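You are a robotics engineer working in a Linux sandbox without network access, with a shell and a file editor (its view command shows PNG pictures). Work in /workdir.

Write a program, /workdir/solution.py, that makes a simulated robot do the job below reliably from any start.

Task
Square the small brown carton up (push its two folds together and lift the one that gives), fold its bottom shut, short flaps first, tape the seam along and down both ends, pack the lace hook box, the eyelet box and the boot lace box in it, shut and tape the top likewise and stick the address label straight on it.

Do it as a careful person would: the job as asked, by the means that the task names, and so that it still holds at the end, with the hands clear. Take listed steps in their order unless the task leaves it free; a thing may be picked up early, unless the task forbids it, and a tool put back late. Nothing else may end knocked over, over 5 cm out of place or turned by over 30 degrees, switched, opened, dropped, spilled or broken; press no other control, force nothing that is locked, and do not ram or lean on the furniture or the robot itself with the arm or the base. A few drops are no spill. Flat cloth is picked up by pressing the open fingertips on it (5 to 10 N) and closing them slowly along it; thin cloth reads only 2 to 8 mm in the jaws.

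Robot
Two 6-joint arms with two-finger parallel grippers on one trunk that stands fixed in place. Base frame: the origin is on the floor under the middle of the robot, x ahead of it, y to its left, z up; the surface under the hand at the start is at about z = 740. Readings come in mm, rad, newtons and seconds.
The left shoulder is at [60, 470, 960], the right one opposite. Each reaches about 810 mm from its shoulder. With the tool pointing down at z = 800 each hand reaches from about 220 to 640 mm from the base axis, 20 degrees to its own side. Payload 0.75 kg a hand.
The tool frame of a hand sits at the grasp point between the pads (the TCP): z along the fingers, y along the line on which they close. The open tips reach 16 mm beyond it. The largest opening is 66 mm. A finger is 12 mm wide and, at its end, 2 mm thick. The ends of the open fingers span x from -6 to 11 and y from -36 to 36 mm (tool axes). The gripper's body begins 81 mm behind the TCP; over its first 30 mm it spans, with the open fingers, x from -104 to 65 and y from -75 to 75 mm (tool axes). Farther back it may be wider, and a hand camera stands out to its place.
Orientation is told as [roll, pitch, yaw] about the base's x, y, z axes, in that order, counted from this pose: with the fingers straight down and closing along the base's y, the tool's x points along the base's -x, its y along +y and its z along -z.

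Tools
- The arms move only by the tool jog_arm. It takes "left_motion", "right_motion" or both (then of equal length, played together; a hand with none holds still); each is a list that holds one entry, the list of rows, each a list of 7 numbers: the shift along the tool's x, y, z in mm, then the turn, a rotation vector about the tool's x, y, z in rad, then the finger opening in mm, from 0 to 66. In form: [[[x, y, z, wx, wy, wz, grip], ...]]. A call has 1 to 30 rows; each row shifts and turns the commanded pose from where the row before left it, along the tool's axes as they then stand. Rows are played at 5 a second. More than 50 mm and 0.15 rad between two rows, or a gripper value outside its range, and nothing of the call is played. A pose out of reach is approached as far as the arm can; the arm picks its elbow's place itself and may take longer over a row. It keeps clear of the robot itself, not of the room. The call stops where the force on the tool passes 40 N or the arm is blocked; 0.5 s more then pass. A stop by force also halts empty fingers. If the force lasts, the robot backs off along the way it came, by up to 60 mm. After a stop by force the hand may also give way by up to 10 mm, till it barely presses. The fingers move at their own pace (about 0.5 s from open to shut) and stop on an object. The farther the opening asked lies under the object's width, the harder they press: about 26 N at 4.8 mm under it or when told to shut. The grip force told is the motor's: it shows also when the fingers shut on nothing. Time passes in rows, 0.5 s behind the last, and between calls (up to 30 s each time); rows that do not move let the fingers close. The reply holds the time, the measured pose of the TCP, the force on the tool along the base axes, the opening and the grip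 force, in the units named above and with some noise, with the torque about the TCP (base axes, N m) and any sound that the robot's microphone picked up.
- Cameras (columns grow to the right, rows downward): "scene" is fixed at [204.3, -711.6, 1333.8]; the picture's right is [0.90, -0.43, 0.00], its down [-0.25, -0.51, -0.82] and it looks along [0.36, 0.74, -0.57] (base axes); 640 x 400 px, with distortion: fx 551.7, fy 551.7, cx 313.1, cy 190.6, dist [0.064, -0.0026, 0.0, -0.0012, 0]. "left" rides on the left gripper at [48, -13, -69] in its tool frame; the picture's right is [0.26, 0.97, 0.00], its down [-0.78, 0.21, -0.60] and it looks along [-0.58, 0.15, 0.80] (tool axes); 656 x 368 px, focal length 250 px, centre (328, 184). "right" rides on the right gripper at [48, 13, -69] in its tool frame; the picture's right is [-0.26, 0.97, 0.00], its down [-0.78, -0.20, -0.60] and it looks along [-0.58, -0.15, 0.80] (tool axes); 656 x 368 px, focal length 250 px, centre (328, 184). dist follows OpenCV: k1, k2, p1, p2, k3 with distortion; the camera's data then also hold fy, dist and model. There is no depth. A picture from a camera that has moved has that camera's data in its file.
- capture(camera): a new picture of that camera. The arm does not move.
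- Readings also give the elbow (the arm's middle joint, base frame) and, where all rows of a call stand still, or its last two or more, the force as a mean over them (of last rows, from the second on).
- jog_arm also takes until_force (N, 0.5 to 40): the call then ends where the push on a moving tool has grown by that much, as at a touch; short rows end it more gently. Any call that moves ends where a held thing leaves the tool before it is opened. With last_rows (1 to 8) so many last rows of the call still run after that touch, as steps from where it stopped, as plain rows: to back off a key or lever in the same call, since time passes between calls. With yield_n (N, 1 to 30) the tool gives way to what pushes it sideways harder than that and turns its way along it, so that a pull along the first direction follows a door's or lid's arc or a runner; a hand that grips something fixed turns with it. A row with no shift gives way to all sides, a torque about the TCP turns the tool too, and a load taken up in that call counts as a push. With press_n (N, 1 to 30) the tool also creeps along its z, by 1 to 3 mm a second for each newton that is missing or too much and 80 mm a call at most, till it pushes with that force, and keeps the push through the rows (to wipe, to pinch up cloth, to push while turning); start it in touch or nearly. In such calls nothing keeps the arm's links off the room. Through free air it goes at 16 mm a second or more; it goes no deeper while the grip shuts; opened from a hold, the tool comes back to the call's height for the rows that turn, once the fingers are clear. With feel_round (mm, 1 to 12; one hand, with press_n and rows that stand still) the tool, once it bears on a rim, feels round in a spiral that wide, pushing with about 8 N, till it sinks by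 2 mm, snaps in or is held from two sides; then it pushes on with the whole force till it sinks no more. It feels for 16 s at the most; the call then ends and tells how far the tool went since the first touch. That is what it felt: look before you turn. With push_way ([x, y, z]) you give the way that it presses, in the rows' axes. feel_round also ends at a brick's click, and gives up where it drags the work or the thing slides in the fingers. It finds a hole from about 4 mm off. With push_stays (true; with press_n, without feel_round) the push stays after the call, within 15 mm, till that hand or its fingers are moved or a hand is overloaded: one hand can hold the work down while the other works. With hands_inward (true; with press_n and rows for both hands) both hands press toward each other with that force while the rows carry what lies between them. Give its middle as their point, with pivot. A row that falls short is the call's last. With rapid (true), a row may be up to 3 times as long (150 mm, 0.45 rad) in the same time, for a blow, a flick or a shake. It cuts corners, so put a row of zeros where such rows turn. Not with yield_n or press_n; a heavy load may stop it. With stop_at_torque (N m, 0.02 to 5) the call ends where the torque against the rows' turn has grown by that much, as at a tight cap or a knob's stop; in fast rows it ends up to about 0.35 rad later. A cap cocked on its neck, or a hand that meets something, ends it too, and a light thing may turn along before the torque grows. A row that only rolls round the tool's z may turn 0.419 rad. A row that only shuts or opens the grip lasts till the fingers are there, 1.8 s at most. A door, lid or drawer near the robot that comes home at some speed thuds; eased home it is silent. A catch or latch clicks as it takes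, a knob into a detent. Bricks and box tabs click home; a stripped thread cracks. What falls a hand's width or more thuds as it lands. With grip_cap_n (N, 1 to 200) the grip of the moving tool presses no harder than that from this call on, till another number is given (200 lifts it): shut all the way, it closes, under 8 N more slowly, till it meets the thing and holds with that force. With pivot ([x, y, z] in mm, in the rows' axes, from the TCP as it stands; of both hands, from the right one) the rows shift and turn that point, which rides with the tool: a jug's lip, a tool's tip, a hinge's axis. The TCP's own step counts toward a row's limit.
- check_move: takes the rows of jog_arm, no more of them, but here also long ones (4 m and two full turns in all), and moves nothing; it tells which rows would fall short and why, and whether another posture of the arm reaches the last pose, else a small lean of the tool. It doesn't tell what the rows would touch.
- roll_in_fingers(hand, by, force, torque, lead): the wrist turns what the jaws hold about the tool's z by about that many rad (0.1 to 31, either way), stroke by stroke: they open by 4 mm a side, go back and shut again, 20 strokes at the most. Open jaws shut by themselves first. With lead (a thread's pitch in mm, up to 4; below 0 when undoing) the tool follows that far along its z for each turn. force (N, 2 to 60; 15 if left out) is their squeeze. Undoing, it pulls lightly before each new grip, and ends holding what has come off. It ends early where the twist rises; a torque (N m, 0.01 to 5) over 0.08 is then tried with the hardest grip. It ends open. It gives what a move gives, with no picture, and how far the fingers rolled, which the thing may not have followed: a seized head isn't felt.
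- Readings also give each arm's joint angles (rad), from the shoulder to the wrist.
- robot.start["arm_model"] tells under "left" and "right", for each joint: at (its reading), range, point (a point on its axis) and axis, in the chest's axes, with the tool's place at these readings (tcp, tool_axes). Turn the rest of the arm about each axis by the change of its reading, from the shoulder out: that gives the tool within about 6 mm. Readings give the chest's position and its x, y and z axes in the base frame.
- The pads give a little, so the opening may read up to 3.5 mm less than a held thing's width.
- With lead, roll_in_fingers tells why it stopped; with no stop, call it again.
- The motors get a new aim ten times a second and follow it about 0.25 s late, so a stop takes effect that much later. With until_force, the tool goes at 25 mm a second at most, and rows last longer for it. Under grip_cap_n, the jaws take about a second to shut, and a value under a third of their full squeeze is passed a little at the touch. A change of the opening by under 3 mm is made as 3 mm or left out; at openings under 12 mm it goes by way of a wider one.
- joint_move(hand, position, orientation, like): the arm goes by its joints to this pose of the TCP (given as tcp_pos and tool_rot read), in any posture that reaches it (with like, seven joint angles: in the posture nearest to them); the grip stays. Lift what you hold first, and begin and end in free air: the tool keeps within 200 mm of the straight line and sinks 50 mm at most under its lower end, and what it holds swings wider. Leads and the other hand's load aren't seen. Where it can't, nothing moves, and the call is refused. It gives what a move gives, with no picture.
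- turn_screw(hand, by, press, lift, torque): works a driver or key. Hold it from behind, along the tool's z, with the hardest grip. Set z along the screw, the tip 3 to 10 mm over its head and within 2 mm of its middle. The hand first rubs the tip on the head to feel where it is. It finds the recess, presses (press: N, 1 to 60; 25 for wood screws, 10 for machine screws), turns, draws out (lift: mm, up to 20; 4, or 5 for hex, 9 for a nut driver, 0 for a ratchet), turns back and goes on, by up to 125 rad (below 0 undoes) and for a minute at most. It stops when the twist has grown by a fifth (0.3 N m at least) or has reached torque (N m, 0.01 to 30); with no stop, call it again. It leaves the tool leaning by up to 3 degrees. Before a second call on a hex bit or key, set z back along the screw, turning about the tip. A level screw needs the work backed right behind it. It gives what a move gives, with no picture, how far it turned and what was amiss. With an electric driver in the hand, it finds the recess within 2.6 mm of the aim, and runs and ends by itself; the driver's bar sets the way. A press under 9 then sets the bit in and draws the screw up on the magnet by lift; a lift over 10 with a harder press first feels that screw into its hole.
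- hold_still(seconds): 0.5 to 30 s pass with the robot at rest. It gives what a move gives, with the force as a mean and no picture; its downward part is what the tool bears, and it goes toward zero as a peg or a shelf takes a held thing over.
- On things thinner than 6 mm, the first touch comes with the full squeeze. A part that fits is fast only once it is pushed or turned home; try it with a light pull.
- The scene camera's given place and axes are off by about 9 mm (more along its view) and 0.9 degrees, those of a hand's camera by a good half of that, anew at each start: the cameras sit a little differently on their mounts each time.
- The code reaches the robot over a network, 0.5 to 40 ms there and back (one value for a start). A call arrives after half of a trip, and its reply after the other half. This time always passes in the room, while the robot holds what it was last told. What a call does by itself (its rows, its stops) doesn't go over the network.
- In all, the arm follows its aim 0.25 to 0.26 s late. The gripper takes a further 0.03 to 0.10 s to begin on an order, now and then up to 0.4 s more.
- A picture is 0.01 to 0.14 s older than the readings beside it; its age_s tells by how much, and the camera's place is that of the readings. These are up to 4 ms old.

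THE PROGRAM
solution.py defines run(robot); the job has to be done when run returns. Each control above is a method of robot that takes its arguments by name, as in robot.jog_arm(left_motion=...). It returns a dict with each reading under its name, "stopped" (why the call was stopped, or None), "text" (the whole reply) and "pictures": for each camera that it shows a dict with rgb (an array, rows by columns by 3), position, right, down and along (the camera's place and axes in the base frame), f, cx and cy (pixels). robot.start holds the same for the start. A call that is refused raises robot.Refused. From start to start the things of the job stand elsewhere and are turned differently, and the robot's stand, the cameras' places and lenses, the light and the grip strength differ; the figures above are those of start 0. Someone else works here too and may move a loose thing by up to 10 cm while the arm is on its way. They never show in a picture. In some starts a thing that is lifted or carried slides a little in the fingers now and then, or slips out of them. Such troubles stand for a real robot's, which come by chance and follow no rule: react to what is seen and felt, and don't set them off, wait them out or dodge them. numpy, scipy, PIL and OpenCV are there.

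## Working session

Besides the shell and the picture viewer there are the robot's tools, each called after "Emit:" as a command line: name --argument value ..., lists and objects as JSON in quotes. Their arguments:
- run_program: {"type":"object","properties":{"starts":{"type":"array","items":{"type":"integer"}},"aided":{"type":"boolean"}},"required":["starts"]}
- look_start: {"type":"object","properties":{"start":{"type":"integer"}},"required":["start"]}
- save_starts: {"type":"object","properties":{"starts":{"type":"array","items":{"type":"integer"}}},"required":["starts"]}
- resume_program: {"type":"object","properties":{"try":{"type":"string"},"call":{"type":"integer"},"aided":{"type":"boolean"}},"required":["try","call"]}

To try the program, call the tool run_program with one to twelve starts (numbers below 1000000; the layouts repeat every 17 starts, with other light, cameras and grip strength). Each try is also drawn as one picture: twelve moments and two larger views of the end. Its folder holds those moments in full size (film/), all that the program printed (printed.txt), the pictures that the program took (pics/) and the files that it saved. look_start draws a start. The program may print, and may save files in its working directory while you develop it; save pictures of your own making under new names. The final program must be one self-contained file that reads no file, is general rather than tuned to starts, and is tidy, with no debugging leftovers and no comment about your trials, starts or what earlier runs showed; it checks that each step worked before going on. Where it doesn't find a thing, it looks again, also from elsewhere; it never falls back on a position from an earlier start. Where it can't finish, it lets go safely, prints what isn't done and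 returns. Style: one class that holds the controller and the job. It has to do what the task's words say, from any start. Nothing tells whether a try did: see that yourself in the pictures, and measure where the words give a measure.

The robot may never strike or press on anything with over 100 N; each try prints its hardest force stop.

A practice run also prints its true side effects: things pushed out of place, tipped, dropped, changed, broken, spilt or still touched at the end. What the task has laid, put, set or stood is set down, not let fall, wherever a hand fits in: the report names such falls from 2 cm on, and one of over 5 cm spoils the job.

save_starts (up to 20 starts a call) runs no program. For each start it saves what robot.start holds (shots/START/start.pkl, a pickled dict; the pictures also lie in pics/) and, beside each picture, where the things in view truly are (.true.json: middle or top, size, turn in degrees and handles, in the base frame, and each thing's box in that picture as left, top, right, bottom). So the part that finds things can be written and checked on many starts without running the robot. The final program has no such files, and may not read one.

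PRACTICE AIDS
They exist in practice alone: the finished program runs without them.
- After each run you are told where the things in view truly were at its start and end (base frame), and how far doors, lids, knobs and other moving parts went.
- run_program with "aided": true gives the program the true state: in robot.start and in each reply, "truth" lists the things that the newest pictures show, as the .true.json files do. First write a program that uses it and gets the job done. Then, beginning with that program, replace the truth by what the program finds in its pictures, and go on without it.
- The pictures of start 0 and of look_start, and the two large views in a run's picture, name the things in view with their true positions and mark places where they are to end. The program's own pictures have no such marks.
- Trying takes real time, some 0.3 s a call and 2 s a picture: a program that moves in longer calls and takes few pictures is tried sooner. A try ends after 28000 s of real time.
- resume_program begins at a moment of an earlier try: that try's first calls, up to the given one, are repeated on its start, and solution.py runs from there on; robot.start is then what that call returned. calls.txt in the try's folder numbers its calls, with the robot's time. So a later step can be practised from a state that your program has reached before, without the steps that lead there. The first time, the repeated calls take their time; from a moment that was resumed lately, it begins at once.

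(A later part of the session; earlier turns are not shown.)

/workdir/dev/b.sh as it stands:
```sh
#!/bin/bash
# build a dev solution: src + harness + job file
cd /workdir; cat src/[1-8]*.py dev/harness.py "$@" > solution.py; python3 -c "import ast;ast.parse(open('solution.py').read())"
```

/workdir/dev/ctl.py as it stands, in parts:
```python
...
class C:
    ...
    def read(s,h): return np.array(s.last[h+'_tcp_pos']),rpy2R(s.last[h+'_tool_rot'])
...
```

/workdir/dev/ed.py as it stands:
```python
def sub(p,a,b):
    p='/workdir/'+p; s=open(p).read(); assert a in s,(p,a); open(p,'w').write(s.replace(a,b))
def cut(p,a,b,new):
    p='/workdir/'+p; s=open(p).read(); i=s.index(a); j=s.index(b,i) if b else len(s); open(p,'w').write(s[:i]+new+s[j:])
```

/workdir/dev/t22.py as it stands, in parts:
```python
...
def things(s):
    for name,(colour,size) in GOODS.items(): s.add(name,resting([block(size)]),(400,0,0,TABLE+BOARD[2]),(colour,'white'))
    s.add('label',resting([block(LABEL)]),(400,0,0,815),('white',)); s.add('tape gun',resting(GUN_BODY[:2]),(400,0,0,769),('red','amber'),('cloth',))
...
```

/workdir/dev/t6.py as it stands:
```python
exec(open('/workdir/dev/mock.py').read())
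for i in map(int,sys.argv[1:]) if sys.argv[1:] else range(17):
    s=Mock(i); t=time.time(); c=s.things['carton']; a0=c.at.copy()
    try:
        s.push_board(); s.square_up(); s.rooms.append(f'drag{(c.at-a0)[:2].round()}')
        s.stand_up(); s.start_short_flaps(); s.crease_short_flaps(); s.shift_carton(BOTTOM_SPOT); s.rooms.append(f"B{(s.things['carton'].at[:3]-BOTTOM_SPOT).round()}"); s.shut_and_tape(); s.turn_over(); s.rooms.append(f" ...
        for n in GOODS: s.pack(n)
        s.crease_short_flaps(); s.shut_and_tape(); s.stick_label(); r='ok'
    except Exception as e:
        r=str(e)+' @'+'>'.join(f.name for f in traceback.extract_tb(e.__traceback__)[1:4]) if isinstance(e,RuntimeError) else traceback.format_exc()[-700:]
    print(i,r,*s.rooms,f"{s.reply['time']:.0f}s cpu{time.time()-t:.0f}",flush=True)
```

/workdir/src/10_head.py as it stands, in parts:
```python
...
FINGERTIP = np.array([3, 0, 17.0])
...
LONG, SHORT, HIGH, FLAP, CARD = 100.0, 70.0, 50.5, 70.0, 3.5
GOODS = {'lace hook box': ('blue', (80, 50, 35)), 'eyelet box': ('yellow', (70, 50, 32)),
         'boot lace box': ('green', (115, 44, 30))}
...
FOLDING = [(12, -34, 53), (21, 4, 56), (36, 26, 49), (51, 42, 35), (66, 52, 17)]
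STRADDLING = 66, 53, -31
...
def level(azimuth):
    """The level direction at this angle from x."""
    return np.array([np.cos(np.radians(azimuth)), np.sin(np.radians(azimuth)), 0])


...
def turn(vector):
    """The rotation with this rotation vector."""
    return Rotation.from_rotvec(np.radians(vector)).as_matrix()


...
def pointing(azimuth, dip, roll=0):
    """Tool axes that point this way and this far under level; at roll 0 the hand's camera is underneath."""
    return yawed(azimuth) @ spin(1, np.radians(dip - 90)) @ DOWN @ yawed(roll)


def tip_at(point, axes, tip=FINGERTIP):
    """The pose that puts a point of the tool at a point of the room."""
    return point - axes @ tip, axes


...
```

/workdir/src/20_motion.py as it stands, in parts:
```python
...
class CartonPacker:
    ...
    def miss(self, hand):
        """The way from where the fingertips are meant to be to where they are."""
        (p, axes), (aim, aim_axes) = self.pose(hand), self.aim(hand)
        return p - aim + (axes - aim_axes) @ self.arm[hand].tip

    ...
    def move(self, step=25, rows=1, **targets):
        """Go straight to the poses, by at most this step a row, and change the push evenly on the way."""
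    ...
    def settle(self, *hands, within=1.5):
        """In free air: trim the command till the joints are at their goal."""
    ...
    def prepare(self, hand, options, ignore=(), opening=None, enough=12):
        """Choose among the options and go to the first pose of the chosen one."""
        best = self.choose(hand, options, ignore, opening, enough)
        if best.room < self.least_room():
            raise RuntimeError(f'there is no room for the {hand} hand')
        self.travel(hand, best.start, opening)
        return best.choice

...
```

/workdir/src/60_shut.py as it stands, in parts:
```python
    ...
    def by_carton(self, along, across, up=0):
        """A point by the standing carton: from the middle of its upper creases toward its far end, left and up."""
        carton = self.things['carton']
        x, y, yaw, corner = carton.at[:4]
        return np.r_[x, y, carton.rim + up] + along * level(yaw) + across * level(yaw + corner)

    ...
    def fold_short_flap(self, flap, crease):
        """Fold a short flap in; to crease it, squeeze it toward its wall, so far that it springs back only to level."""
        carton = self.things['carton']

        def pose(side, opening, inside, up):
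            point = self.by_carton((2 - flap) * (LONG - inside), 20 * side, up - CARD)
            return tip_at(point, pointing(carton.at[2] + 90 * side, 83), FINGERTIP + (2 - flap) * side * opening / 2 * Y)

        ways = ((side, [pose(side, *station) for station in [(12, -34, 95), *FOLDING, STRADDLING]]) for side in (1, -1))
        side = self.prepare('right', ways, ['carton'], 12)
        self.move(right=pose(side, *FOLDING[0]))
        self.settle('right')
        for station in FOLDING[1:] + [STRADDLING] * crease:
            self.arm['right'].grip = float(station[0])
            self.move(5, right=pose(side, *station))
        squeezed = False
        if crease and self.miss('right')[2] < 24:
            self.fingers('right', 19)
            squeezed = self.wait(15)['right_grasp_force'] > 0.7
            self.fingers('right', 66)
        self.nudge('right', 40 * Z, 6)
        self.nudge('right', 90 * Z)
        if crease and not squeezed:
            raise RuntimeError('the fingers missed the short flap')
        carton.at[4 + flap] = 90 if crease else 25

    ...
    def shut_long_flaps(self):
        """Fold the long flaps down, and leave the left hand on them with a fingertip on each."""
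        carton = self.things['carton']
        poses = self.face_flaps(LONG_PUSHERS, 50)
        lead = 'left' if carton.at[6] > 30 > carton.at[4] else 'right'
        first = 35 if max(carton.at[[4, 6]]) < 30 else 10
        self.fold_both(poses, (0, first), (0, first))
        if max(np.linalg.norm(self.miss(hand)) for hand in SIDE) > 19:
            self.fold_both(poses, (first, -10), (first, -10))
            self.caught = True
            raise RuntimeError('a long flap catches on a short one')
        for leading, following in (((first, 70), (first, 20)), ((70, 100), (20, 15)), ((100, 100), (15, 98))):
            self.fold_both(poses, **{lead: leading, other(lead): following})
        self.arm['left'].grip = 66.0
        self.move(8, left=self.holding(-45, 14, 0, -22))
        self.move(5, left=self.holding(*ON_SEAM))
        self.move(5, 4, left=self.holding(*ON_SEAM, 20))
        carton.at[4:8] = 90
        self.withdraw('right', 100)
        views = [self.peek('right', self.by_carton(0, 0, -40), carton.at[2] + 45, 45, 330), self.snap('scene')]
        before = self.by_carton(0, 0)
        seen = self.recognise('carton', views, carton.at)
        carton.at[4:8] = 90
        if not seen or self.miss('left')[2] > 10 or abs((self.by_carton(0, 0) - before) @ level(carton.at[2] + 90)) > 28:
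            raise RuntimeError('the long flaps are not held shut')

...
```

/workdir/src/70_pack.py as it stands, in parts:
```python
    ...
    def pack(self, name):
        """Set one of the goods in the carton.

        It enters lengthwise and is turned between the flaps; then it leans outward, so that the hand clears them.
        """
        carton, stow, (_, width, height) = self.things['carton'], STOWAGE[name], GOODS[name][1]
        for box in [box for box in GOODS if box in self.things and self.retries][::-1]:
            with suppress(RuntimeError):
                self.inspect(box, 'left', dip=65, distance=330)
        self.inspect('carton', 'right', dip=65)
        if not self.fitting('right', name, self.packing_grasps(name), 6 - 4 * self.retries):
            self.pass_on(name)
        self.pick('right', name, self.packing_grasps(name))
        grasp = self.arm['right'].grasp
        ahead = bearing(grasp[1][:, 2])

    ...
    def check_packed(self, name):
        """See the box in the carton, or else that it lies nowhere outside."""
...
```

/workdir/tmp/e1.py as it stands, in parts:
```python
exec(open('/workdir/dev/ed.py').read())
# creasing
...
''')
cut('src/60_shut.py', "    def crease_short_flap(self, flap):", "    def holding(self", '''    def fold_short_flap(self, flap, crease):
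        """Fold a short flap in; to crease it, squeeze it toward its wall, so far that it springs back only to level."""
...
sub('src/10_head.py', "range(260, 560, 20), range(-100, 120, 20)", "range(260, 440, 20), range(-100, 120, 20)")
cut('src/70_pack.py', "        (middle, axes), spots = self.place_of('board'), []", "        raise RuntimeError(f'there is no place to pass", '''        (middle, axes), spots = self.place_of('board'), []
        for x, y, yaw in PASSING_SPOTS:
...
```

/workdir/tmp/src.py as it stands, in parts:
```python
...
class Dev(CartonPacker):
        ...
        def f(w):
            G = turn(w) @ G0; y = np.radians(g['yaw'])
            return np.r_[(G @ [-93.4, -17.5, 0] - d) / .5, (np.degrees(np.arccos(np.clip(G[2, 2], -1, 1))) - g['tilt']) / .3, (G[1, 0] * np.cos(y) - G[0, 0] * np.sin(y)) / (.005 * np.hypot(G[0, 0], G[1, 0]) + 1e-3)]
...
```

```bash
cd /workdir; cat > tmp/e2.py <<'EOF'
exec(open('/workdir/dev/ed.py').read())
sub('src/60_shut.py', "self.miss('left')[2] > 10 or", "self.miss('left')[2] > 14 or")
sub('src/70_pack.py', '''        for box in [box for box in GOODS if box in self.things and self.retries][::-1]:
''', '''        if np.linalg.norm(self.things[name].at[:2] - carton.at[:2]) < SHORT:
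            return self.check_packed(name)
        for box in [box for box in GOODS if box in self.things and self.retries][::-1]:
''')
EOF
python3 tmp/e2.py; dev/b.sh dev/j3.py; cat dev/mall.sh; time dev/mall.sh 2>&1 | cut -c1-200 | tail -20
```

```text
#!/bin/bash
cd /workdir; (python3 dev/t6.py 0 2 4 6 8 10 12 14 16 > tmp/m1.txt &  python3 dev/t6.py 1 3 5 7 9 11 13 15 > tmp/m2.txt; wait); cat tmp/m1.txt tmp/m2.txt | sort -n | cut -c1-${W:-330}
0 ok drag[-45. -27.] B[10. 30.  4.] U[ 389. -150.   25.] T[0. 0. 0.] P[300.   0.   0. 740.] P[300.   0.   0. 740.] P[300.   0.   0. 740.] 1139s cpu11
1 ok drag[-12.   3.] B[10.  0.  0.] U[ 399. -180.   25.] T[0. 0. 0.] P[300.   0.   0. 740.] P[300.   0.   0. 740.] P[300.   0.   0. 740.] 1126s cpu10
2 ok drag[ -7. -18.] B[ 10. -10.   0.] U[ 379. -190.   25.] T[0. 0. 0.] P[300.   0.   0. 740.] P[300.   0.   0. 740.] P[300.   0.   0. 740.] 1112s cpu8
3 ok drag[-25.  37.] B[ 10. -10.   0.] U[ 379. -190.   25.] T[0. 0. 0.] P[300.   0.   0. 740.] P[300.   0.   0. 740.] P[300.   0.   0. 740.] 1211s cpu10
4 ok drag[-11.   1.] B[ 10. -10.   0.] U[ 379. -230.   25.] T[0. 0. 0.] P[300.   0.   0. 749.] P[300.   0.   0. 749.] 1199s cpu23
5 ok drag[-0. -1.] B[ 10. -10.   0.] U[ 389. -210.   25.] T[0. 0. 0.] P[327.  33.   4. 779.] P[327.  33.   4. 779.] 1073s cpu10
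6 ok drag[-6. 27.] B[ 10. -10.   0.] U[ 379. -190.   25.] T[0. 0. 0.] P[300.   0.   0. 740.] P[300.   0.   0. 740.] P[300.   0.   0. 740.] 1162s cpu10
7 ok drag[-10. -30.] B[10.  0.  0.] U[ 399. -180.   25.] T[0. 0. 0.] P[300.   0.   0. 740.] P[300.   0.   0. 740.] P[300.   0.   0. 740.] 1202s cpu10
8 ok drag[ 0. -1.] B[ 10. -10.   0.] U[ 399. -190.   25.] T[0. 0. 0.] P[300.   0.   0. 740.] P[300.   0.   0. 740.] P[300.   0.   0. 740.] 1184s cpu11
9 ok drag[-18.  20.] B[ 10. -10.   0.] U[ 379. -190.   25.] T[0. 0. 0.] P[300.   0.   0. 740.] P[300.   0.   0. 740.] P[300.   0.   0. 740.] 1182s cpu11
10 ok drag[ 20. -17.] B[ 10. -10.   0.] turn_over:r5(tape gun#12/s30@3/40) U[ 379. -210.   25.] T[0. 0. 0.] P[327.  26.  -1. 779.] P[327.  26.  -1. 779.] 1104s cpu27
11 ok drag[-3.  9.] B[20. 20.  4.] turn_over:r2(tape gun#12/s27@39/40) U[ 389. -160.   25.] T[0. 0. 0.] P[300.   0.   0. 740.] P[300.   0.   0. 740.] P[300.   0.   0. 740.] 1190s cpu40
12 ok drag[-38. -11.] B[ 10. -10.   0.] U[ 379. -190.   25.] T[0. 0. 0.] P[393.  49.   0. 779.] P[393.  49.   0. 779.] P[360.  40.   0. 749.] 1117s cpu12
13 ok drag[-10. -33.] B[10.  0.  0.] U[ 399. -180.   25.] T[0. 0. 0.] P[300.   0.   0. 740.] P[345.  80.   1. 779.] P[300.  80.   0. 749.] 1121s cpu13
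14 ok drag[-0. -1.] B[ 10. -10.   0.] U[ 369. -220.   25.] T[0. 0. 0.] P[300.  20.   0. 749.] P[300.  20.   0. 749.] 1144s cpu24
15 ok drag[-52.  53.] B[ 10. -10.   0.] U[ 379. -190.   25.] T[0. 0. 0.] P[320.   0.   0. 740.] P[320.   0.   0. 740.] P[320.  20.   0. 740.] 1206s cpu13
16 ok drag[-52.  21.] B[ 10. -20.   0.] U[ 369. -200.   25.] T[ 30. -20.  -8.] P[376.  51.  13. 781.] P[360. -20.   0. 749.] fold_short_flap:r3(far@0/10) fold_short_flap:r3(far@0/10) 1104s cpu19
real	2m26.721s
user	4m19.031s
sys	0m2.476s
```

```bash
cd /workdir; cat > tmp/e3.py <<'EOF'
exec(open('/workdir/dev/ed.py').read())
cut('src/60_shut.py', "        def pose(side, opening, inside, up):", "        squeezed = False", '''        def pose(side, lean, opening, inside, up):
            leaning = turn(-np.interp(up, (17, 53), (0, lean)) * level(carton.at[2] + 90))
            point = self.by_carton((2 - flap) * (LONG - inside), 20 * side, up - CARD)
            leading = FINGERTIP + (2 - flap) * side * opening / 2 * Y
            return tip_at(point, leaning @ pointing(carton.at[2] + 90 * side, 83), leading)

        ways = ((stance, [pose(*stance, *station) for station in [(12, -34, 95), *FOLDING, STRADDLING]])
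                for stance in product((1, -1), (0, 12)))
        stance = self.prepare('right', ways, ['carton'], 12)
        self.move(right=pose(*stance, *FOLDING[0]))
        self.settle('right')
        for station in FOLDING[1:] + [STRADDLING] * crease:
            self.arm['right'].grip = float(station[0])
            self.move(5, right=pose(*stance, *station))
''')
EOF
python3 tmp/e3.py; dev/b.sh dev/j3.py; python3 dev/t6.py 16 | cut -c1-250; ls runs/097_start171; ls runs/097_start171/film; ls runs | tail -5; cat runs/097_start171/printed.txt | tail -3
```

```text
16 ok drag[-52.  21.] B[ 10. -20.   0.] U[ 369. -200.   25.] T[ 30. -20.  -8.] P[376.  51.  13. 781.] P[360. -20.   0. 749.] 1105s cpu20
calls.txt
film
film.png
log.txt
pics
printed.txt
shots.pkl
solution.py
trace.pkl
00_0s.png
01_70s.png
02_128s.png
03_292s.png
04_422s.png
05_629s.png
06_753s.png
07_947s.png
08_1085s.png
09_1318s.png
10_1451s.png
11_1583s.png
097_start182
097_start183
097_start184
097_start185
097_start186
Trouble in pack2: the fingers missed the boot lace box.
```

```bash
cd /workdir; cat > dev/ends.py <<'EOF'
import sys,glob,cv2,numpy as np,pickle
# the last hand pictures of each try, side by side
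rows=[]
for n in sys.argv[2:]:
    d=glob.glob(f'/workdir/runs/{sys.argv[1]}_start{n}')[0]
    F=sorted(glob.glob(d+'/pics/*.png'),key=lambda f:int(f.split('/')[-1].split('_')[0]))
    R=[f for f in F if 'right' in f]; L=[f for f in F if 'left' in f]
    ims=[cv2.imread(f)[:300,110:560] for f in (R[-2],L[-1],R[-1])]
    im=np.hstack(ims); cv2.putText(im,n,(5,20),0,.7,(0,255,255),2); rows.append(im)
cv2.imwrite('/workdir/tmp/v.png',np.vstack(rows))
EOF
python3 dev/ends.py 097 171 174 182 183 185; python3 -c "
import cv2; im=cv2.imread('/workdir/runs/097_start174/film.png'); print(im.shape)"
```

```text
(1000, 1280, 3)
```

View /workdir/tmp/v.png

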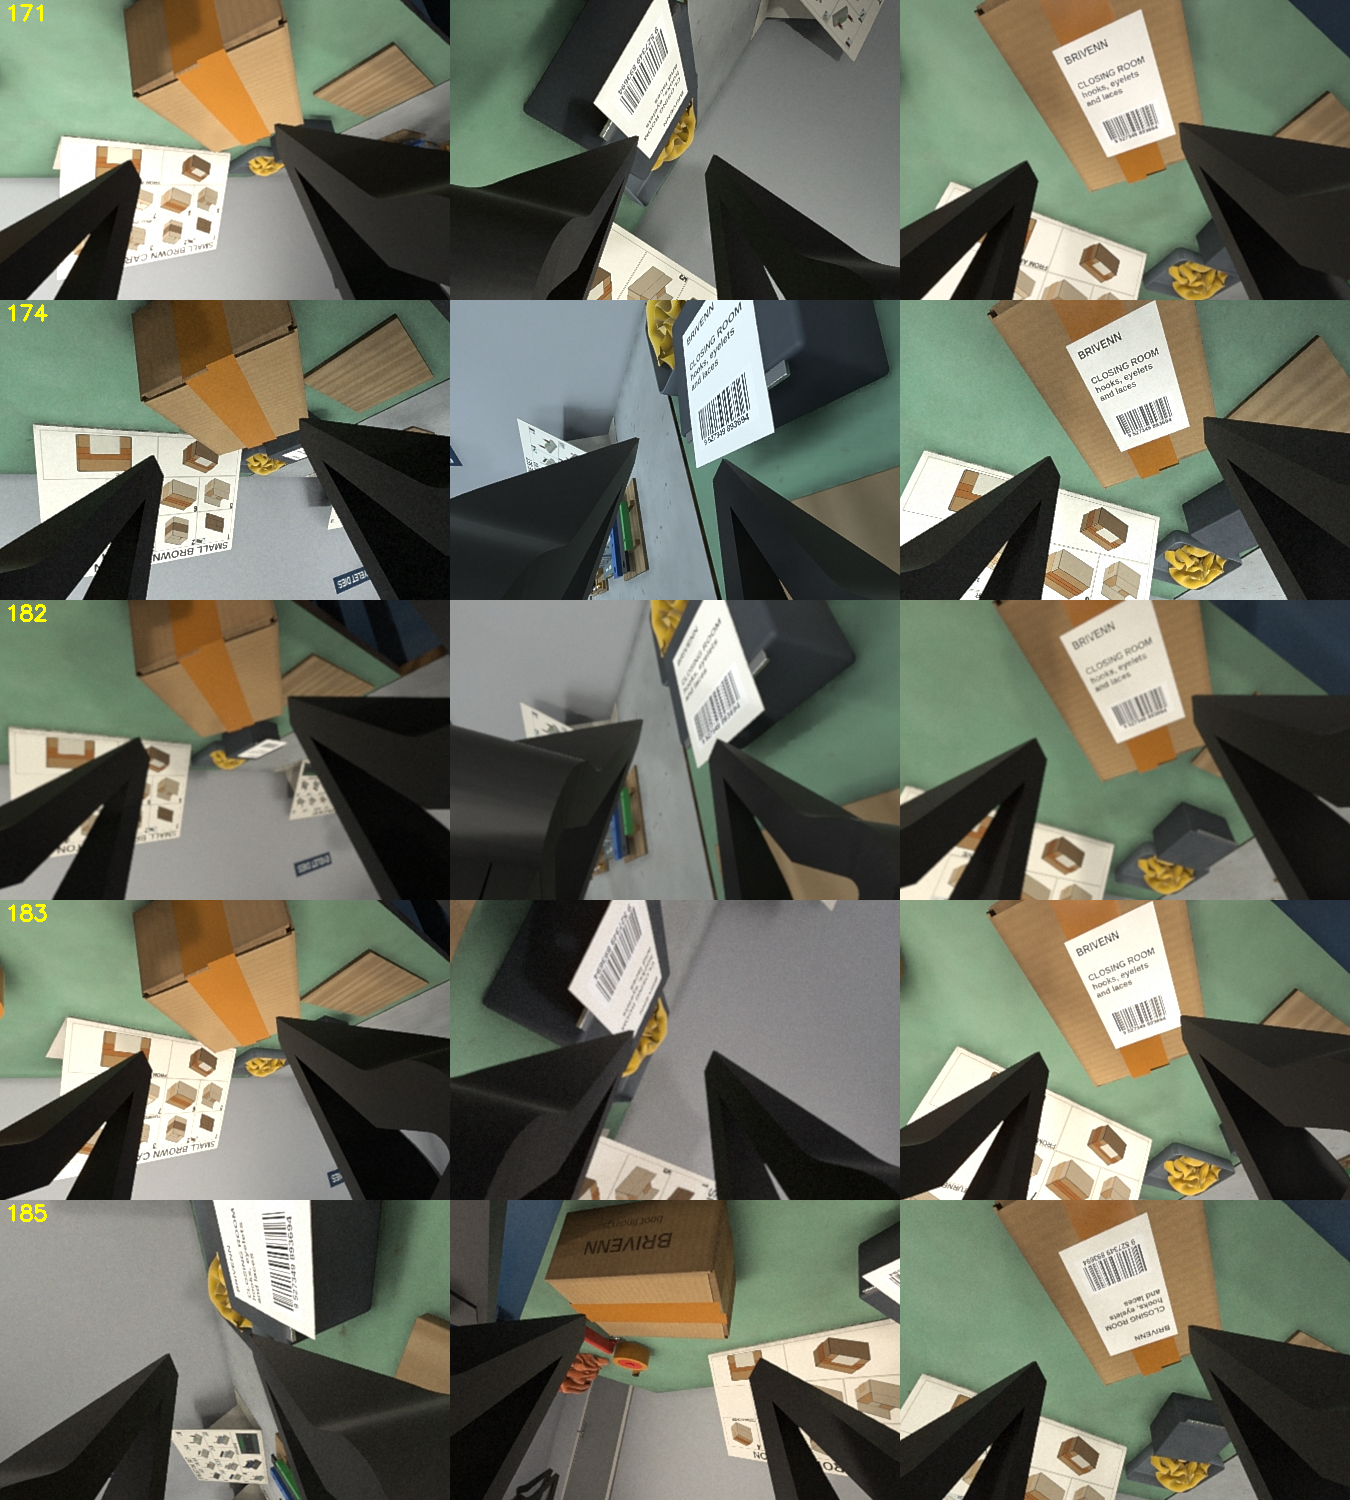

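```bash
cd /workdir && cp -r src tmp/src_098 && cat tmp/stop && dev/b.sh dev/j3.py && wc -l solution.py src/* && cat dev/j3.py && cat dev/harness.py
```

```text
none
  2228 solution.py
   340 src/10_head.py
   364 src/20_motion.py
   213 src/30_vision.py
   145 src/40_survey.py
   289 src/50_square.py
   438 src/60_shut.py
   226 src/70_pack.py
    61 src/80_job.py
     4 src/90_run.py
  4308 total
STOP = os.environ.get('X', None) or open('/workdir/tmp/stop').read().strip()
NAMES = 'survey room square stand short crease1 shift1 tape1 turn shift2 pack0 pack1 pack2 crease2 tape2 label'.split()
def steps(s): return [(n, f) for n, (_, f) in zip(NAMES, s.steps())]
def key(r): return '%.1f_%.0f_%.0f' % (r['time'], r['left_tcp_pos'][0] * 10, r['right_tcp_pos'][1] * 10)
def job(s):
    S = steps(s); names = [n for n, _ in S]; first = 0
    if s.robot.start['time'] > 1:
        f = min(glob.glob('/workdir/tmp/ck/*.pkl'), key=lambda f: np.abs(np.array(os.path.basename(f).split('_')[:3], float) - np.array(key(s.robot.start).split('_'), float)) @ [1, 1, 1] - os.path.getmtime(f) * 1e-7)
        s.load(f); first = names.index(f[:-4].split('_')[-1]) + 1; s.log('LOADED', f)
    for name, fn in S[first:]:
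        def step():
            s.stage = name; s.log('=====', name)
            try: fn()
            except Exception as e:
                s.log("TROUBLE", name, e if isinstance(e, RuntimeError) else repr(e) + traceback.format_exc()[-300:], '@' + '>'.join(f.name for f in traceback.extract_tb(e.__traceback__)[1:6] if f.name not in ('follow', 'play'))); s.dump(); raise
        if not s.attempt(name, step): s.log('GAVE UP', name); break
        s.wait(0.5); s.save('/workdir/tmp/ck/' + key(s.reply) + '_' + name); s.dump()
        if name == STOP: break


# ======================================================================== dev harness
import sys, pickle, time, traceback, marshal, types, glob, os, json
np.set_printoptions(precision=1, suppress=True, linewidth=220)
class Spy:
    def __init__(y, robot, s): y.r = robot; y.s = s
    def __getattr__(y, k): return getattr(y.r, k)
    def capture(y, camera):
        y.got = r = y.r.capture(camera=camera); y.s.n += 1; y.s.take(r); return r
class Dev(CartonPacker):
    def __init__(s, robot):
        s.n = 0; s.T = {}; s.shots = []; s.trace = []; s.out = open('log.txt', 'w', buffering=1); s.t0 = time.time()
        super().__init__(Spy(robot, s)); s.take(robot.start)
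    def log(s, *a): print(f"[{s.n} {s.reply['time']:.0f}s]", *a, file=s.out)
    def take(s, r):
        s.fresh = {t['name'].replace('small brown carton ', ''): t for t in r.get('truth', [])}; s.T.update(s.fresh)
    def call(s, control, **k):
        s.n += 1
        try: r = super().call(control, **k)
        except s.robot.Refused as e: s.n -= 1; s.log('  REFUSED', control, str(e)[:200]); raise
        s.take(r)
        ex = [x for x in r['text'].split('\n') if not x.startswith(('left_', 'right_', 'chest', 'time', 'right joints', 'left joints', 'stops so far', 'Stops so far'))]
        if ex and control != 'capture': s.log('  !!', control, [x[:200] for x in ex], np.array(r['left_force']), np.array(r['right_force']))
        return r
    def snap(s, camera):
        v = super().snap(camera); r = s.reply; v.index = len(s.shots)
        s.shots.append(dict(n=s.n, cam=camera, reply={k: x for k, x in r.items() if k not in ('pictures', 'truth')}, T=dict(s.T), fresh=list(s.fresh),
            nominal=s.nominal, pic={k: x for k, x in s.robot.got['pictures'][camera].items() if k != 'rgb'}, mount=dict(s.mount), off={h: s.arm[h].offset for h in SIDE},
            things={k: t.at.copy() for k, t in s.things.items()}, stage=getattr(s, 'stage', '')))
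        return v
    def name_of(s, thing): return next((k for k, t in s.things.items() if t is thing), str(thing.colours))
    def measure(s, views, thing, guess):
        at, sup = super().measure(views, thing, guess)
        s.log('  measure', s.name_of(thing), [v.index for v in views], 'from', np.array(guess), 'to', at, f'sup {sup:.2f} sh {s.share(views, thing.colours, thing.shape(at)):.2f}', s.true_of(thing)); return at, sup
    def true_of(s, thing):
        if len(thing.colours) == 4: return ''
        k = {'card': 'small brown carton', 'blue': 'lace hook box', 'yellow': 'eyelet box', 'green': 'boot lace box', 'white': 'address label', 'red': 'red tape gun'}[thing.colours[0]]
        if s.name_of(thing) == 'board': k = 'goods board'
        t = s.T.get(k)
        if not t: return ''
        if k == 'small brown carton' and 'left wall' in s.T:
            W = s.T['left wall']['now']; fl = {k.replace(' flap', '').replace(' bottom', 'B').replace(' top', 'T'): round(v['now']) for k, v in s.T.items() if 'flap' in k and abs(v['now']) > 2}
            c = np.array(t['centre'], float)
            if c[2] > 770:
                sg = 1 if c[2] > 830 else -1; u = level(t['yaw']); v = np.cross(Z, u) * sg; c = c + v * 1.75 + blend(u, v, W) * 70
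            return f"TRUE {c} {t['yaw']} tilt {t['tilt']} W {W} {fl}"
        return f"TRUE {t['centre']} {t['yaw']} tilt {t['tilt']}"
    def align(s, views, colours, shape, guess, *a):
        at, sup = super().align(views, colours, shape, guess, *a)
        if len(guess) < 3: s.log('  align', [v.index for v in views], at, f'sup {sup:.2f}', s.T.get('red tape gun', {}).get('centre'))
        return at, sup
    def calibrate(s, views):
        sup = super().calibrate(views); s.log('calibrate', f'{sup:.2f}', s.things['carton'].at, s.true_of(s.things['carton']), {h: np.degrees(a.offset) for h, a in s.arm.items()}, s.mount); return sup
    def choose(s, hand, options, *a, **k):
        t = time.time(); seen = []; b = super().choose(hand, ((seen.append(o) or o) for o in options), *a, **k)
        if sys._getframe(1).f_code.co_name == 'prepare' and b.room < 5: s.log('  WHY', [why(s, hand, p, *a[:2]) for c, p in seen[:8]])
        if sys._getframe(1).f_code.co_name == 'prepare' and (b.room < 5 or getattr(b, 'choice', 0) is not None): s.log('  choose', hand, getattr(b, 'choice', None), f'room {b.room:.0f}', np.degrees(getattr(b, 'start', 0)).round(), f'{time.time() - t:.1f}s')
        return b
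    def follow(s, paths, pushes=None):
        try:
            super().follow(paths, pushes)
            if getattr(s, 'watch', 0) and s.arm['right'].held and s.arm['right'].push.any(): s.snap('scene')
        finally:
            for h in paths:
                a = s.arm[h]; s.trace.append(dict(h=h, n=s.n, who=sys._getframe(1).f_code.co_name, cmd=inverse(h, [a.command], np.sign(a.goal[4]))[0], q=s.read_joints(h), sense=a.sense, push=a.push, held=bool(a.loads), F=s.reply[h + '_force'], adrift=a.adrift, rows=len(paths[h]), last=np.diff(np.array(paths[h])[-3:], axis=0)))
            f = sys._getframe(1)
            while f.f_code.co_name in ('play', 'move', 'nudge', 'follow', 'roll', 'press_on', 'fold_both', 'dab'): f = f.f_back
            if f.f_code.co_name not in ('travel', 'withdraw'):
                out = ''
                for h in SIDE:
                    a = s.arm[h]
                    if h in paths or a.push.any():
                        p, R = s.pose(h); out += f" {h[0].upper()} tip{(p + R @ a.tip).round(1)} m{s.miss(h)} F{np.array(s.reply[h + '_force']).round()}" + (f" w{s.width(h)} g{s.reply[h + '_grasp_force']}" if abs(s.width(h) - a.grip) > 0.5 else '')
                if s.arm['right'].held and s.arm['right'].held[0] == 'tape gun' and 'red tape gun' in s.fresh and type(s) is Dev and 'carton' in s.things: out += s.roller()
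                c = s.things.get('carton'); tr = s.true_of(c) if c else ''
                s.log(f'   .{f.f_code.co_name}:{f.f_lineno}', out.replace('[ ', '[').replace('  ', ' ').replace('. ', ' ').replace('.]', ']'), tr if tr != getattr(s, 'tr', '') else ''); s.tr = tr
    def wait(s, seconds):
        r = super().wait(seconds)
        if seconds > 1: s.log('   .wait', r['left_width'], r['right_width'], r['right_grasp_force'], s.true_of(s.things['carton']))
        return r
    def sight_gun(s):
        s.stage0, s.stage = getattr(s, 'stage', ''), 'sight'
        try: super().sight_gun()
        finally: s.stage = s.stage0; s.log('  SIGHT aside', s.aside)
    def roller(s):
        g = s.T['red tape gun']; c = np.array(g['centre'], float); d = np.array(g['handles'][0]) - c; G0 = s.pose('right')[1] @ s.arm['right'].grasp[1].T
        def f(w):
            G = turn(w) @ G0; y = np.radians(g['yaw'])
            return np.r_[(G @ [-93.4, -17.5, 0] - d) / .5, (np.degrees(np.arccos(np.clip(G[2, 2], -1, 1))) - g['tilt']) / .3, (G[1, 0] * np.cos(y) - G[0, 0] * np.sin(y)) / (.005 * np.hypot(G[0, 0], G[1, 0]) + 1e-3)]
        w = least_squares(f, np.zeros(3)).x; G = turn(w) @ G0; t = s.T['small brown carton']; u = level(t['yaw']); v = np.cross(Z, u) * (1 if t['centre'][2] > 830 else -1)
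        m = np.array(t['centre'], float) + v * 1.75 + blend(u, v, s.T['left wall']['now']) * 70 + Z * 53.5; far = u * np.sign(u @ level(s.things['carton'].at[2])); B = np.c_[far, np.cross(Z, far), Z]
        return f" ROLLER{(c + G @ GUN_ROLLER - m) @ B} turned{w @ G0} axle{np.degrees(G[:, 2] @ B)[[0, 2]]}"
    def err(s, h, tag=''):
        s.log('  ', tag, h, 'at', s.pose(h)[0], 'miss', s.miss(h), 'F', np.array(s.reply[h + '_force']), 'w', s.width(h))
    def save(s, name):
        import copy
        d = {k: v for k, v in s.__dict__.items() if k not in ('robot', 'reply', 'trace', 'shots', 'out', 't0', 'res')}
        d['things'] = {k: (t.colours, t.at, {a: b for a, b in vars(t).items() if a not in ('colours', 'at', 'shape', 'bulk')}, pack_fn(t.shape), pack_fn(t.bulk)) for k, t in s.things.items()}
        d['arm'] = {h: Record(**{**vars(a), 'held': a.held and (a.held[0], Record(**{**vars(a.held[1]), 'shape': pack_fn(a.held[1].shape), 'bulk': pack_fn(a.held[1].bulk)}))}) for h, a in s.arm.items()}
        pickle.dump(d, open(name + '.pkl', 'wb')); s.log('SAVED', name, 'call', s.n)
    def load(s, path):
        d = pickle.load(open(path, 'rb')); T = dict(s.T)
        d['things'] = {k: Record(colours=c, at=at, shape=unpack_fn(a), bulk=unpack_fn(b), **rest) for k, (c, at, rest, a, b) in d['things'].items()}
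        for a in d['arm'].values():
            if a.held: a.held[1].shape, a.held[1].bulk = unpack_fn(a.held[1].shape), unpack_fn(a.held[1].bulk)
        s.__dict__.update(d); s.T.update(T)
        if 'spot' not in d and hasattr(s.things['carton'], 'rim'): s.spot = np.array(TOP_SPOT if s.things['carton'].rim < 880 else (385, -150, 37), float)
        for t in [*s.things.values(), *(a.held[1] for a in s.arm.values() if a.held)]: t.least = getattr(t, 'least', -np.inf)
    def dump(s): pickle.dump(s.shots, open('shots.pkl', 'wb')); pickle.dump(s.trace, open('trace.pkl', 'wb'))
def pack_fn(f):
    if f is None: return None
    return f.__closure__[0].cell_contents if f.__closure__ else f.__name__
def unpack_fn(x): return None if x is None else globals()[x] if isinstance(x, str) else resting(x)
def run(robot):
    s = Dev(robot)
    try: job(s)
    except Exception: s.log('EXC', traceback.format_exc()[-1500:]); print('EXC', traceback.format_exc()[-120:])
    finally: s.log('END real', round(time.time() - s.t0)); s.dump()
def why(s,hand,poses,ignore=(),opening=None):
    way=poses[:1]+[p for a,b in zip(poses,poses[1:]) for p in between(a,b)]; ob=s.obstacles(ignore); out=[]
    names=['table','base','mast','leaflet','wall']['table' in ignore:]+[n for n,t in s.things.items() if n not in ignore for _ in (t.bulk or t.shape)(t.at)]
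    for bend in (1,-1):
        q=inverse(hand,way,bend)
        if not np.isfinite(q).all(): return 'far@%d/%d'%(np.isnan(q).any(1).argmax(),len(q))
        P,r=s.spheres(hand,q,s.arm[hand].grip if opening is None else opening); T={}
        for k,n in enumerate(names):
            g=gaps(P[:,2:],[b[k:k+1] for b in ob.boxes])[:,0]-r[2:]; T[f'{n}#{k}/s{g.min(0).argmin()+2}']=g.min(1)
        for h,(p,pr) in ob.arms.items():
            if h!=hand: T['arm']=(np.linalg.norm(P[:,:,None]-p[:,None],axis=3)-r[:,None]-pr).min((1,2))
        d=np.linalg.norm(P[:,10:,None]-P[:,None,:7],axis=3)-r[10:,None]-r[:7]; T[f'self/s{d.min((0,2)).argmin()+10}']=d.min((1,2))
        m=np.minimum(q-JOINT_LOW,JOINT_HIGH-q); T[f'joint{m.min(0).argmin()}']=300*m.min(1)-8; st=np.linalg.norm(P[:,9]-shoulder(hand),axis=1); T['near']=st-125; T['far']=2*(602-st); T['straight']=200*np.abs(q[:,4])-25
        k=min(T,key=lambda k:T[k].min()); out.append((T[k].min(),f'{k}@{T[k].argmin()}/{len(q)}'))
    return max(out)[1]
```

Emit:
run_program --starts '[187,188,189,190,191,192,193,194,195,196,197,198]' --aided true

```text
start 187: the program ran to its end; ended at 1997 s after 986 calls; force stops 0; side effects: none; picture: runs/098_start187/film.png
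truly, at the start (base frame, mm): small brown carton middle [475.0, -49.0, 742.0], turned -81.0 degrees; lace hook box middle [338.0, 154.0, 766.0], turned 86.0 degrees; small brown carton inside top [431.0, -57.0, 813.0], turned -81.0 degrees; eyelet box middle [344.0, 241.0, 765.0], turned 86.0 degrees; boot lace box middle [351.0, 325.0, 764.0], turned 86.0 degrees; address label middle [514.0, 203.0, 815.0], turned -82.0 degrees; small brown carton left bottom flap middle [389.0, -33.0, 748.0], turned to 0.0 degrees (shut 90.0, open 0.0); small brown carton front bottom flap middle [390.0, -63.0, 742.0], turned to 0.0 degrees (shut 90.0, open 0.0); small brown carton back bottom flap middle [413.0, -202.0, 751.0], turned to 0.0 degrees (shut 90.0, open 0.0); small brown carton left wall middle [470.0, -20.0, 748.0], turned to 2.0 degrees (shut 90.0, open 0.0); small brown carton back wall middle [498.0, -187.0, 751.0], turned to 178.0 degrees (shut 90.0, open 0.0); goods board middle [344.0, 239.0, 744.0], turned 86.0 degrees; small brown carton left top flap middle [552.0, -6.0, 748.0], turned to 0.0 degrees (shut 90.0, open 0.0); small brown carton front top flap middle [560.0, -35.0, 742.0], turned to 0.0 degrees (shut 90.0, open 0.0); small brown carton back top flap middle [583.0, -173.0, 751.0], turned to 0.0 degrees (shut 90.0, open 0.0); label feeder middle [539.0, 206.0, 777.0], turned -82.0 degrees
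truly, at the end (base frame, mm): small brown carton middle [323.0, -150.0, 792.0], turned 48.0 degrees; address label middle [366.0, -178.0, 845.0], turned 140.0 degrees; orange t-shirt middle [456.0, -848.0, 784.0], its own corners (two of the hem, then the upper outer ends) [[550.0, -839.0, 744.0], [446.0, -867.0, 742.0], [537.0, -719.0, 752.0], [525.0, -907.0, 741.0]], the middle of its top edge [346.0, -815.0, 744.0], 12% lying open; edge fence middle [543.0, 602.0, 769.0], turned -180.0 degrees; striker plate middle [543.0, 664.0, 765.0], turned -180.0 degrees; goods board middle [344.0, 239.0, 744.0], turned 86.0 degrees
truly, parts that move: small brown carton left bottom flap turns from 90 (shut) to 0 (open) degrees: 0 at the start, 0 to 152.3 on the way, 89.8 at the end; small brown carton front bottom flap turns from 90 (shut) to 0 (open) degrees: 0 at the start, 0 to 90.4 on the way, 90 at the end; small brown carton back bottom flap turns from 90 (shut) to 0 (open) degrees: 0 at the start, -10.4 to 90.5 on the way, 90 at the end; small brown carton left wall turns from 90 (shut) to 0 (open) degrees: 2 at the start, 2 to 135 on the way, 87.5 at the end; small brown carton back wall turns from 90 (shut) to 0 (open) degrees: 178 at the start, 45 to 178 on the way, 92.5 at the end; small brown carton left top flap turns from 90 (shut) to 0 (open) degrees: 0 at the start, 0 to 142.8 on the way, 90 at the end; small brown carton front top flap turns from 90 (shut) to 0 (open) degrees: 0 at the start, -1.9 to 90.4 on the way, 90.3 at the end; small brown carton back top flap turns from 90 (shut) to 0 (open) degrees: 0 at the start, -2 to 90.4 on the way, 90.3 at the end
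Trouble in pack1: the move was stopped (stopped in row 5 (right hand): the held thing left the tool; the commanded pose is now the measured one).
Trouble in tape2: the left arm cannot reach its place.
Trouble in tape2: there is no room for the left hand.

start 188: the program ran to its end; ended at 1886 s after 946 calls; force stops 4, the hardest at 40 N; side effects: none; picture: runs/098_start188/film.png
truly, at the start (base frame, mm): small brown carton middle [366.0, -154.0, 742.0], turned -81.0 degrees; lace hook box middle [353.0, 269.0, 766.0], turned -95.0 degrees; small brown carton inside top [322.0, -161.0, 813.0], turned -81.0 degrees; eyelet box middle [346.0, 183.0, 765.0], turned -95.0 degrees; boot lace box middle [338.0, 99.0, 764.0], turned -95.0 degrees; address label middle [506.0, 170.0, 815.0], turned -81.0 degrees; goods board middle [346.0, 185.0, 744.0], turned -95.0 degrees; small brown carton left bottom flap middle [280.0, -137.0, 748.0], turned to 0.0 degrees (shut 90.0, open 0.0); small brown carton front bottom flap middle [281.0, -167.0, 742.0], turned to 0.0 degrees (shut 90.0, open 0.0); small brown carton left wall middle [362.0, -125.0, 748.0], turned to 2.0 degrees (shut 90.0, open 0.0); label feeder middle [532.0, 174.0, 777.0], turned -81.0 degrees; small brown carton left top flap middle [443.0, -112.0, 748.0], turned to 0.0 degrees (shut 90.0, open 0.0); small brown carton front top flap middle [452.0, -141.0, 742.0], turned to 0.0 degrees (shut 90.0, open 0.0); small brown carton back bottom flap middle [302.0, -306.0, 751.0], turned to 0.0 degrees (shut 90.0, open 0.0); small brown carton back wall middle [388.0, -293.0, 751.0], turned to 178.0 degrees (shut 90.0, open 0.0); small brown carton right bottom flap middle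 [311.0, -335.0, 744.0], turned to -0.0 degrees (shut 90.0, open 0.0)
truly, at the end (base frame, mm): small brown carton middle [317.0, -148.0, 792.0], turned 57.0 degrees; boot lace box middle [385.0, -168.0, 794.0], turned 60.0 degrees; address label middle [506.0, 170.0, 815.0], turned -81.0 degrees; red tape gun middle [481.0, -490.0, 769.0], turned 2.0 degrees; edge fence middle [543.0, 602.0, 769.0], turned -180.0 degrees; orange t-shirt middle [456.0, -848.0, 784.0], its own corners (two of the hem, then the upper outer ends) [[550.0, -839.0, 744.0], [446.0, -867.0, 742.0], [537.0, -719.0, 752.0], [525.0, -907.0, 741.0]], the middle of its top edge [346.0, -815.0, 744.0], 12% lying open; striker plate middle [543.0, 664.0, 765.0], turned -180.0 degrees; plate board middle [543.0, 668.0, 750.0], turned -90.0 degrees; small brown carton back top flap middle [440.0, -220.0, 879.0], turned to 1.4 degrees (shut 90.0, open 0.0); small brown carton left top flap middle [342.0, -239.0, 837.0], turned to 93.7 degrees (shut 90.0, open 0.0)
truly, parts that move: small brown carton left bottom flap turns from 90 (shut) to 0 (open) degrees: 0 at the start, 0 to 155.9 on the way, 89.7 at the end; small brown carton front bottom flap turns from 90 (shut) to 0 (open) degrees: 0 at the start, 0 to 90.6 on the way, 89.9 at the end; small brown carton left wall turns from 90 (shut) to 0 (open) degrees: 2 at the start, 2 to 135 on the way, 87.8 at the end; small brown carton left top flap turns from 90 (shut) to 0 (open) degrees: 0 at the start, 0 to 154.7 on the way, 93.7 at the end; small brown carton front top flap turns from 90 (shut) to 0 (open) degrees: 0 at the start, -6.4 to 13.6 on the way, 1.4 at the end; small brown carton back bottom flap turns from 90 (shut) to 0 (open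) degrees: 0 at the start, -19.3 to 90.6 on the way, 89.9 at the end; small brown carton back wall turns from 90 (shut) to 0 (open) degrees: 178 at the start, 45 to 178 on the way, 92.2 at the end; small brown carton right bottom flap turns from 90 (shut) to 0 (open) degrees: -0 at the start, -0 to 154.9 on the way, 89.7 at the end
Trouble in tape1: the tape does not run along the seam and down both ends in one piece.
Trouble in tape2: the move was stopped (stopped in row 9 (left hand): the force on the tool passed its limit at 40 N (the readings are from after the stop); the commanded pose is now the measured one).
Trouble in tape2: the move was stopped (stopped in row 9 (left hand): the force on the tool passed its limit at 40 N (the readings are from after the stop); the commanded pose is now the measured one).
Trouble in tape2: the move was stopped (stopped in row 9 (left hand): the force on the tool passed its limit at 40 N (the readings are from after the stop); the commanded pose is now the measured one).
Trouble in tape2: the move was stopped (stopped in row 9 (left hand): the force on the tool passed its limit at 40 N (the readings are from after the stop); the commanded pose is now the measured one).
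Trouble in tape2: a long flap catches on a short one.

start 189: the program ran to its end; ended at 1569 s after 831 calls; force stops 0; side effects: none; picture: runs/098_start189/film.png
truly, at the start (base frame, mm): small brown carton middle [422.0, -148.0, 742.0], turned -95.0 degrees; lace hook box middle [377.0, 133.0, 766.0], turned 98.0 degrees; small brown carton inside top [378.0, -144.0, 814.0], turned -95.0 degrees; eyelet box middle [365.0, 219.0, 765.0], turned 98.0 degrees; boot lace box middle [353.0, 302.0, 764.0], turned 98.0 degrees; address label middle [516.0, 83.0, 815.0], turned -82.0 degrees; goods board middle [365.0, 217.0, 744.0], turned 98.0 degrees; label feeder middle [541.0, 87.0, 777.0], turned -82.0 degrees; small brown carton left bottom flap middle [342.0, -111.0, 748.0], turned to 0.0 degrees (shut 90.0, open 0.0); small brown carton front bottom flap middle [336.0, -141.0, 742.0], turned to -0.0 degrees (shut 90.0, open 0.0); small brown carton left wall middle [425.0, -118.0, 748.0], turned to 2.0 degrees (shut 90.0, open 0.0); small brown carton back bottom flap middle [324.0, -280.0, 751.0], turned to 0.0 degrees (shut 90.0, open 0.0); small brown carton back wall middle [410.0, -288.0, 751.0], turned to 178.0 degrees (shut 90.0, open 0.0); small brown carton left top flap middle [507.0, -125.0, 748.0], turned to 0.0 degrees (shut 90.0, open 0.0); small brown carton front top flap middle [508.0, -156.0, 742.0], turned to -0.0 degrees (shut 90.0, open 0.0); small brown carton right wall middle [407.0, -318.0, 744.0], turned to 2.0 degrees (shut 90.0, open 0.0)
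truly, at the end (base frame, mm): small brown carton middle [318.0, -139.0, 792.0], turned 54.0 degrees; address label middle [386.0, -173.0, 845.0], turned -35.0 degrees; small brown carton left top flap middle [338.0, -232.0, 838.0], turned to 91.6 degrees (shut 90.0, open 0.0); small brown carton back top flap middle [409.0, -197.0, 843.0], turned to 90.2 degrees (shut 90.0, open 0.0); small brown carton left wall middle [319.0, -261.0, 792.0], turned to 87.3 degrees (shut 90.0, open 0.0); edge fence middle [543.0, 502.0, 769.0], turned -180.0 degrees; striker plate middle [543.0, 564.0, 765.0], turned -180.0 degrees; small brown carton front top flap middle [347.0, -160.0, 843.0], turned to 90.4 degrees (shut 90.0, open 0.0); red tape gun middle [520.0, -596.0, 769.0], turned -31.0 degrees; small brown carton back wall middle [438.0, -218.0, 792.0], turned to 92.7 degrees (shut 90.0, open 0.0); plate board middle [543.0, 568.0, 750.0], turned -90.0 degrees; small brown carton right top flap middle [418.0, -126.0, 839.0], turned to 90.2 degrees (shut 90.0, open 0.0)
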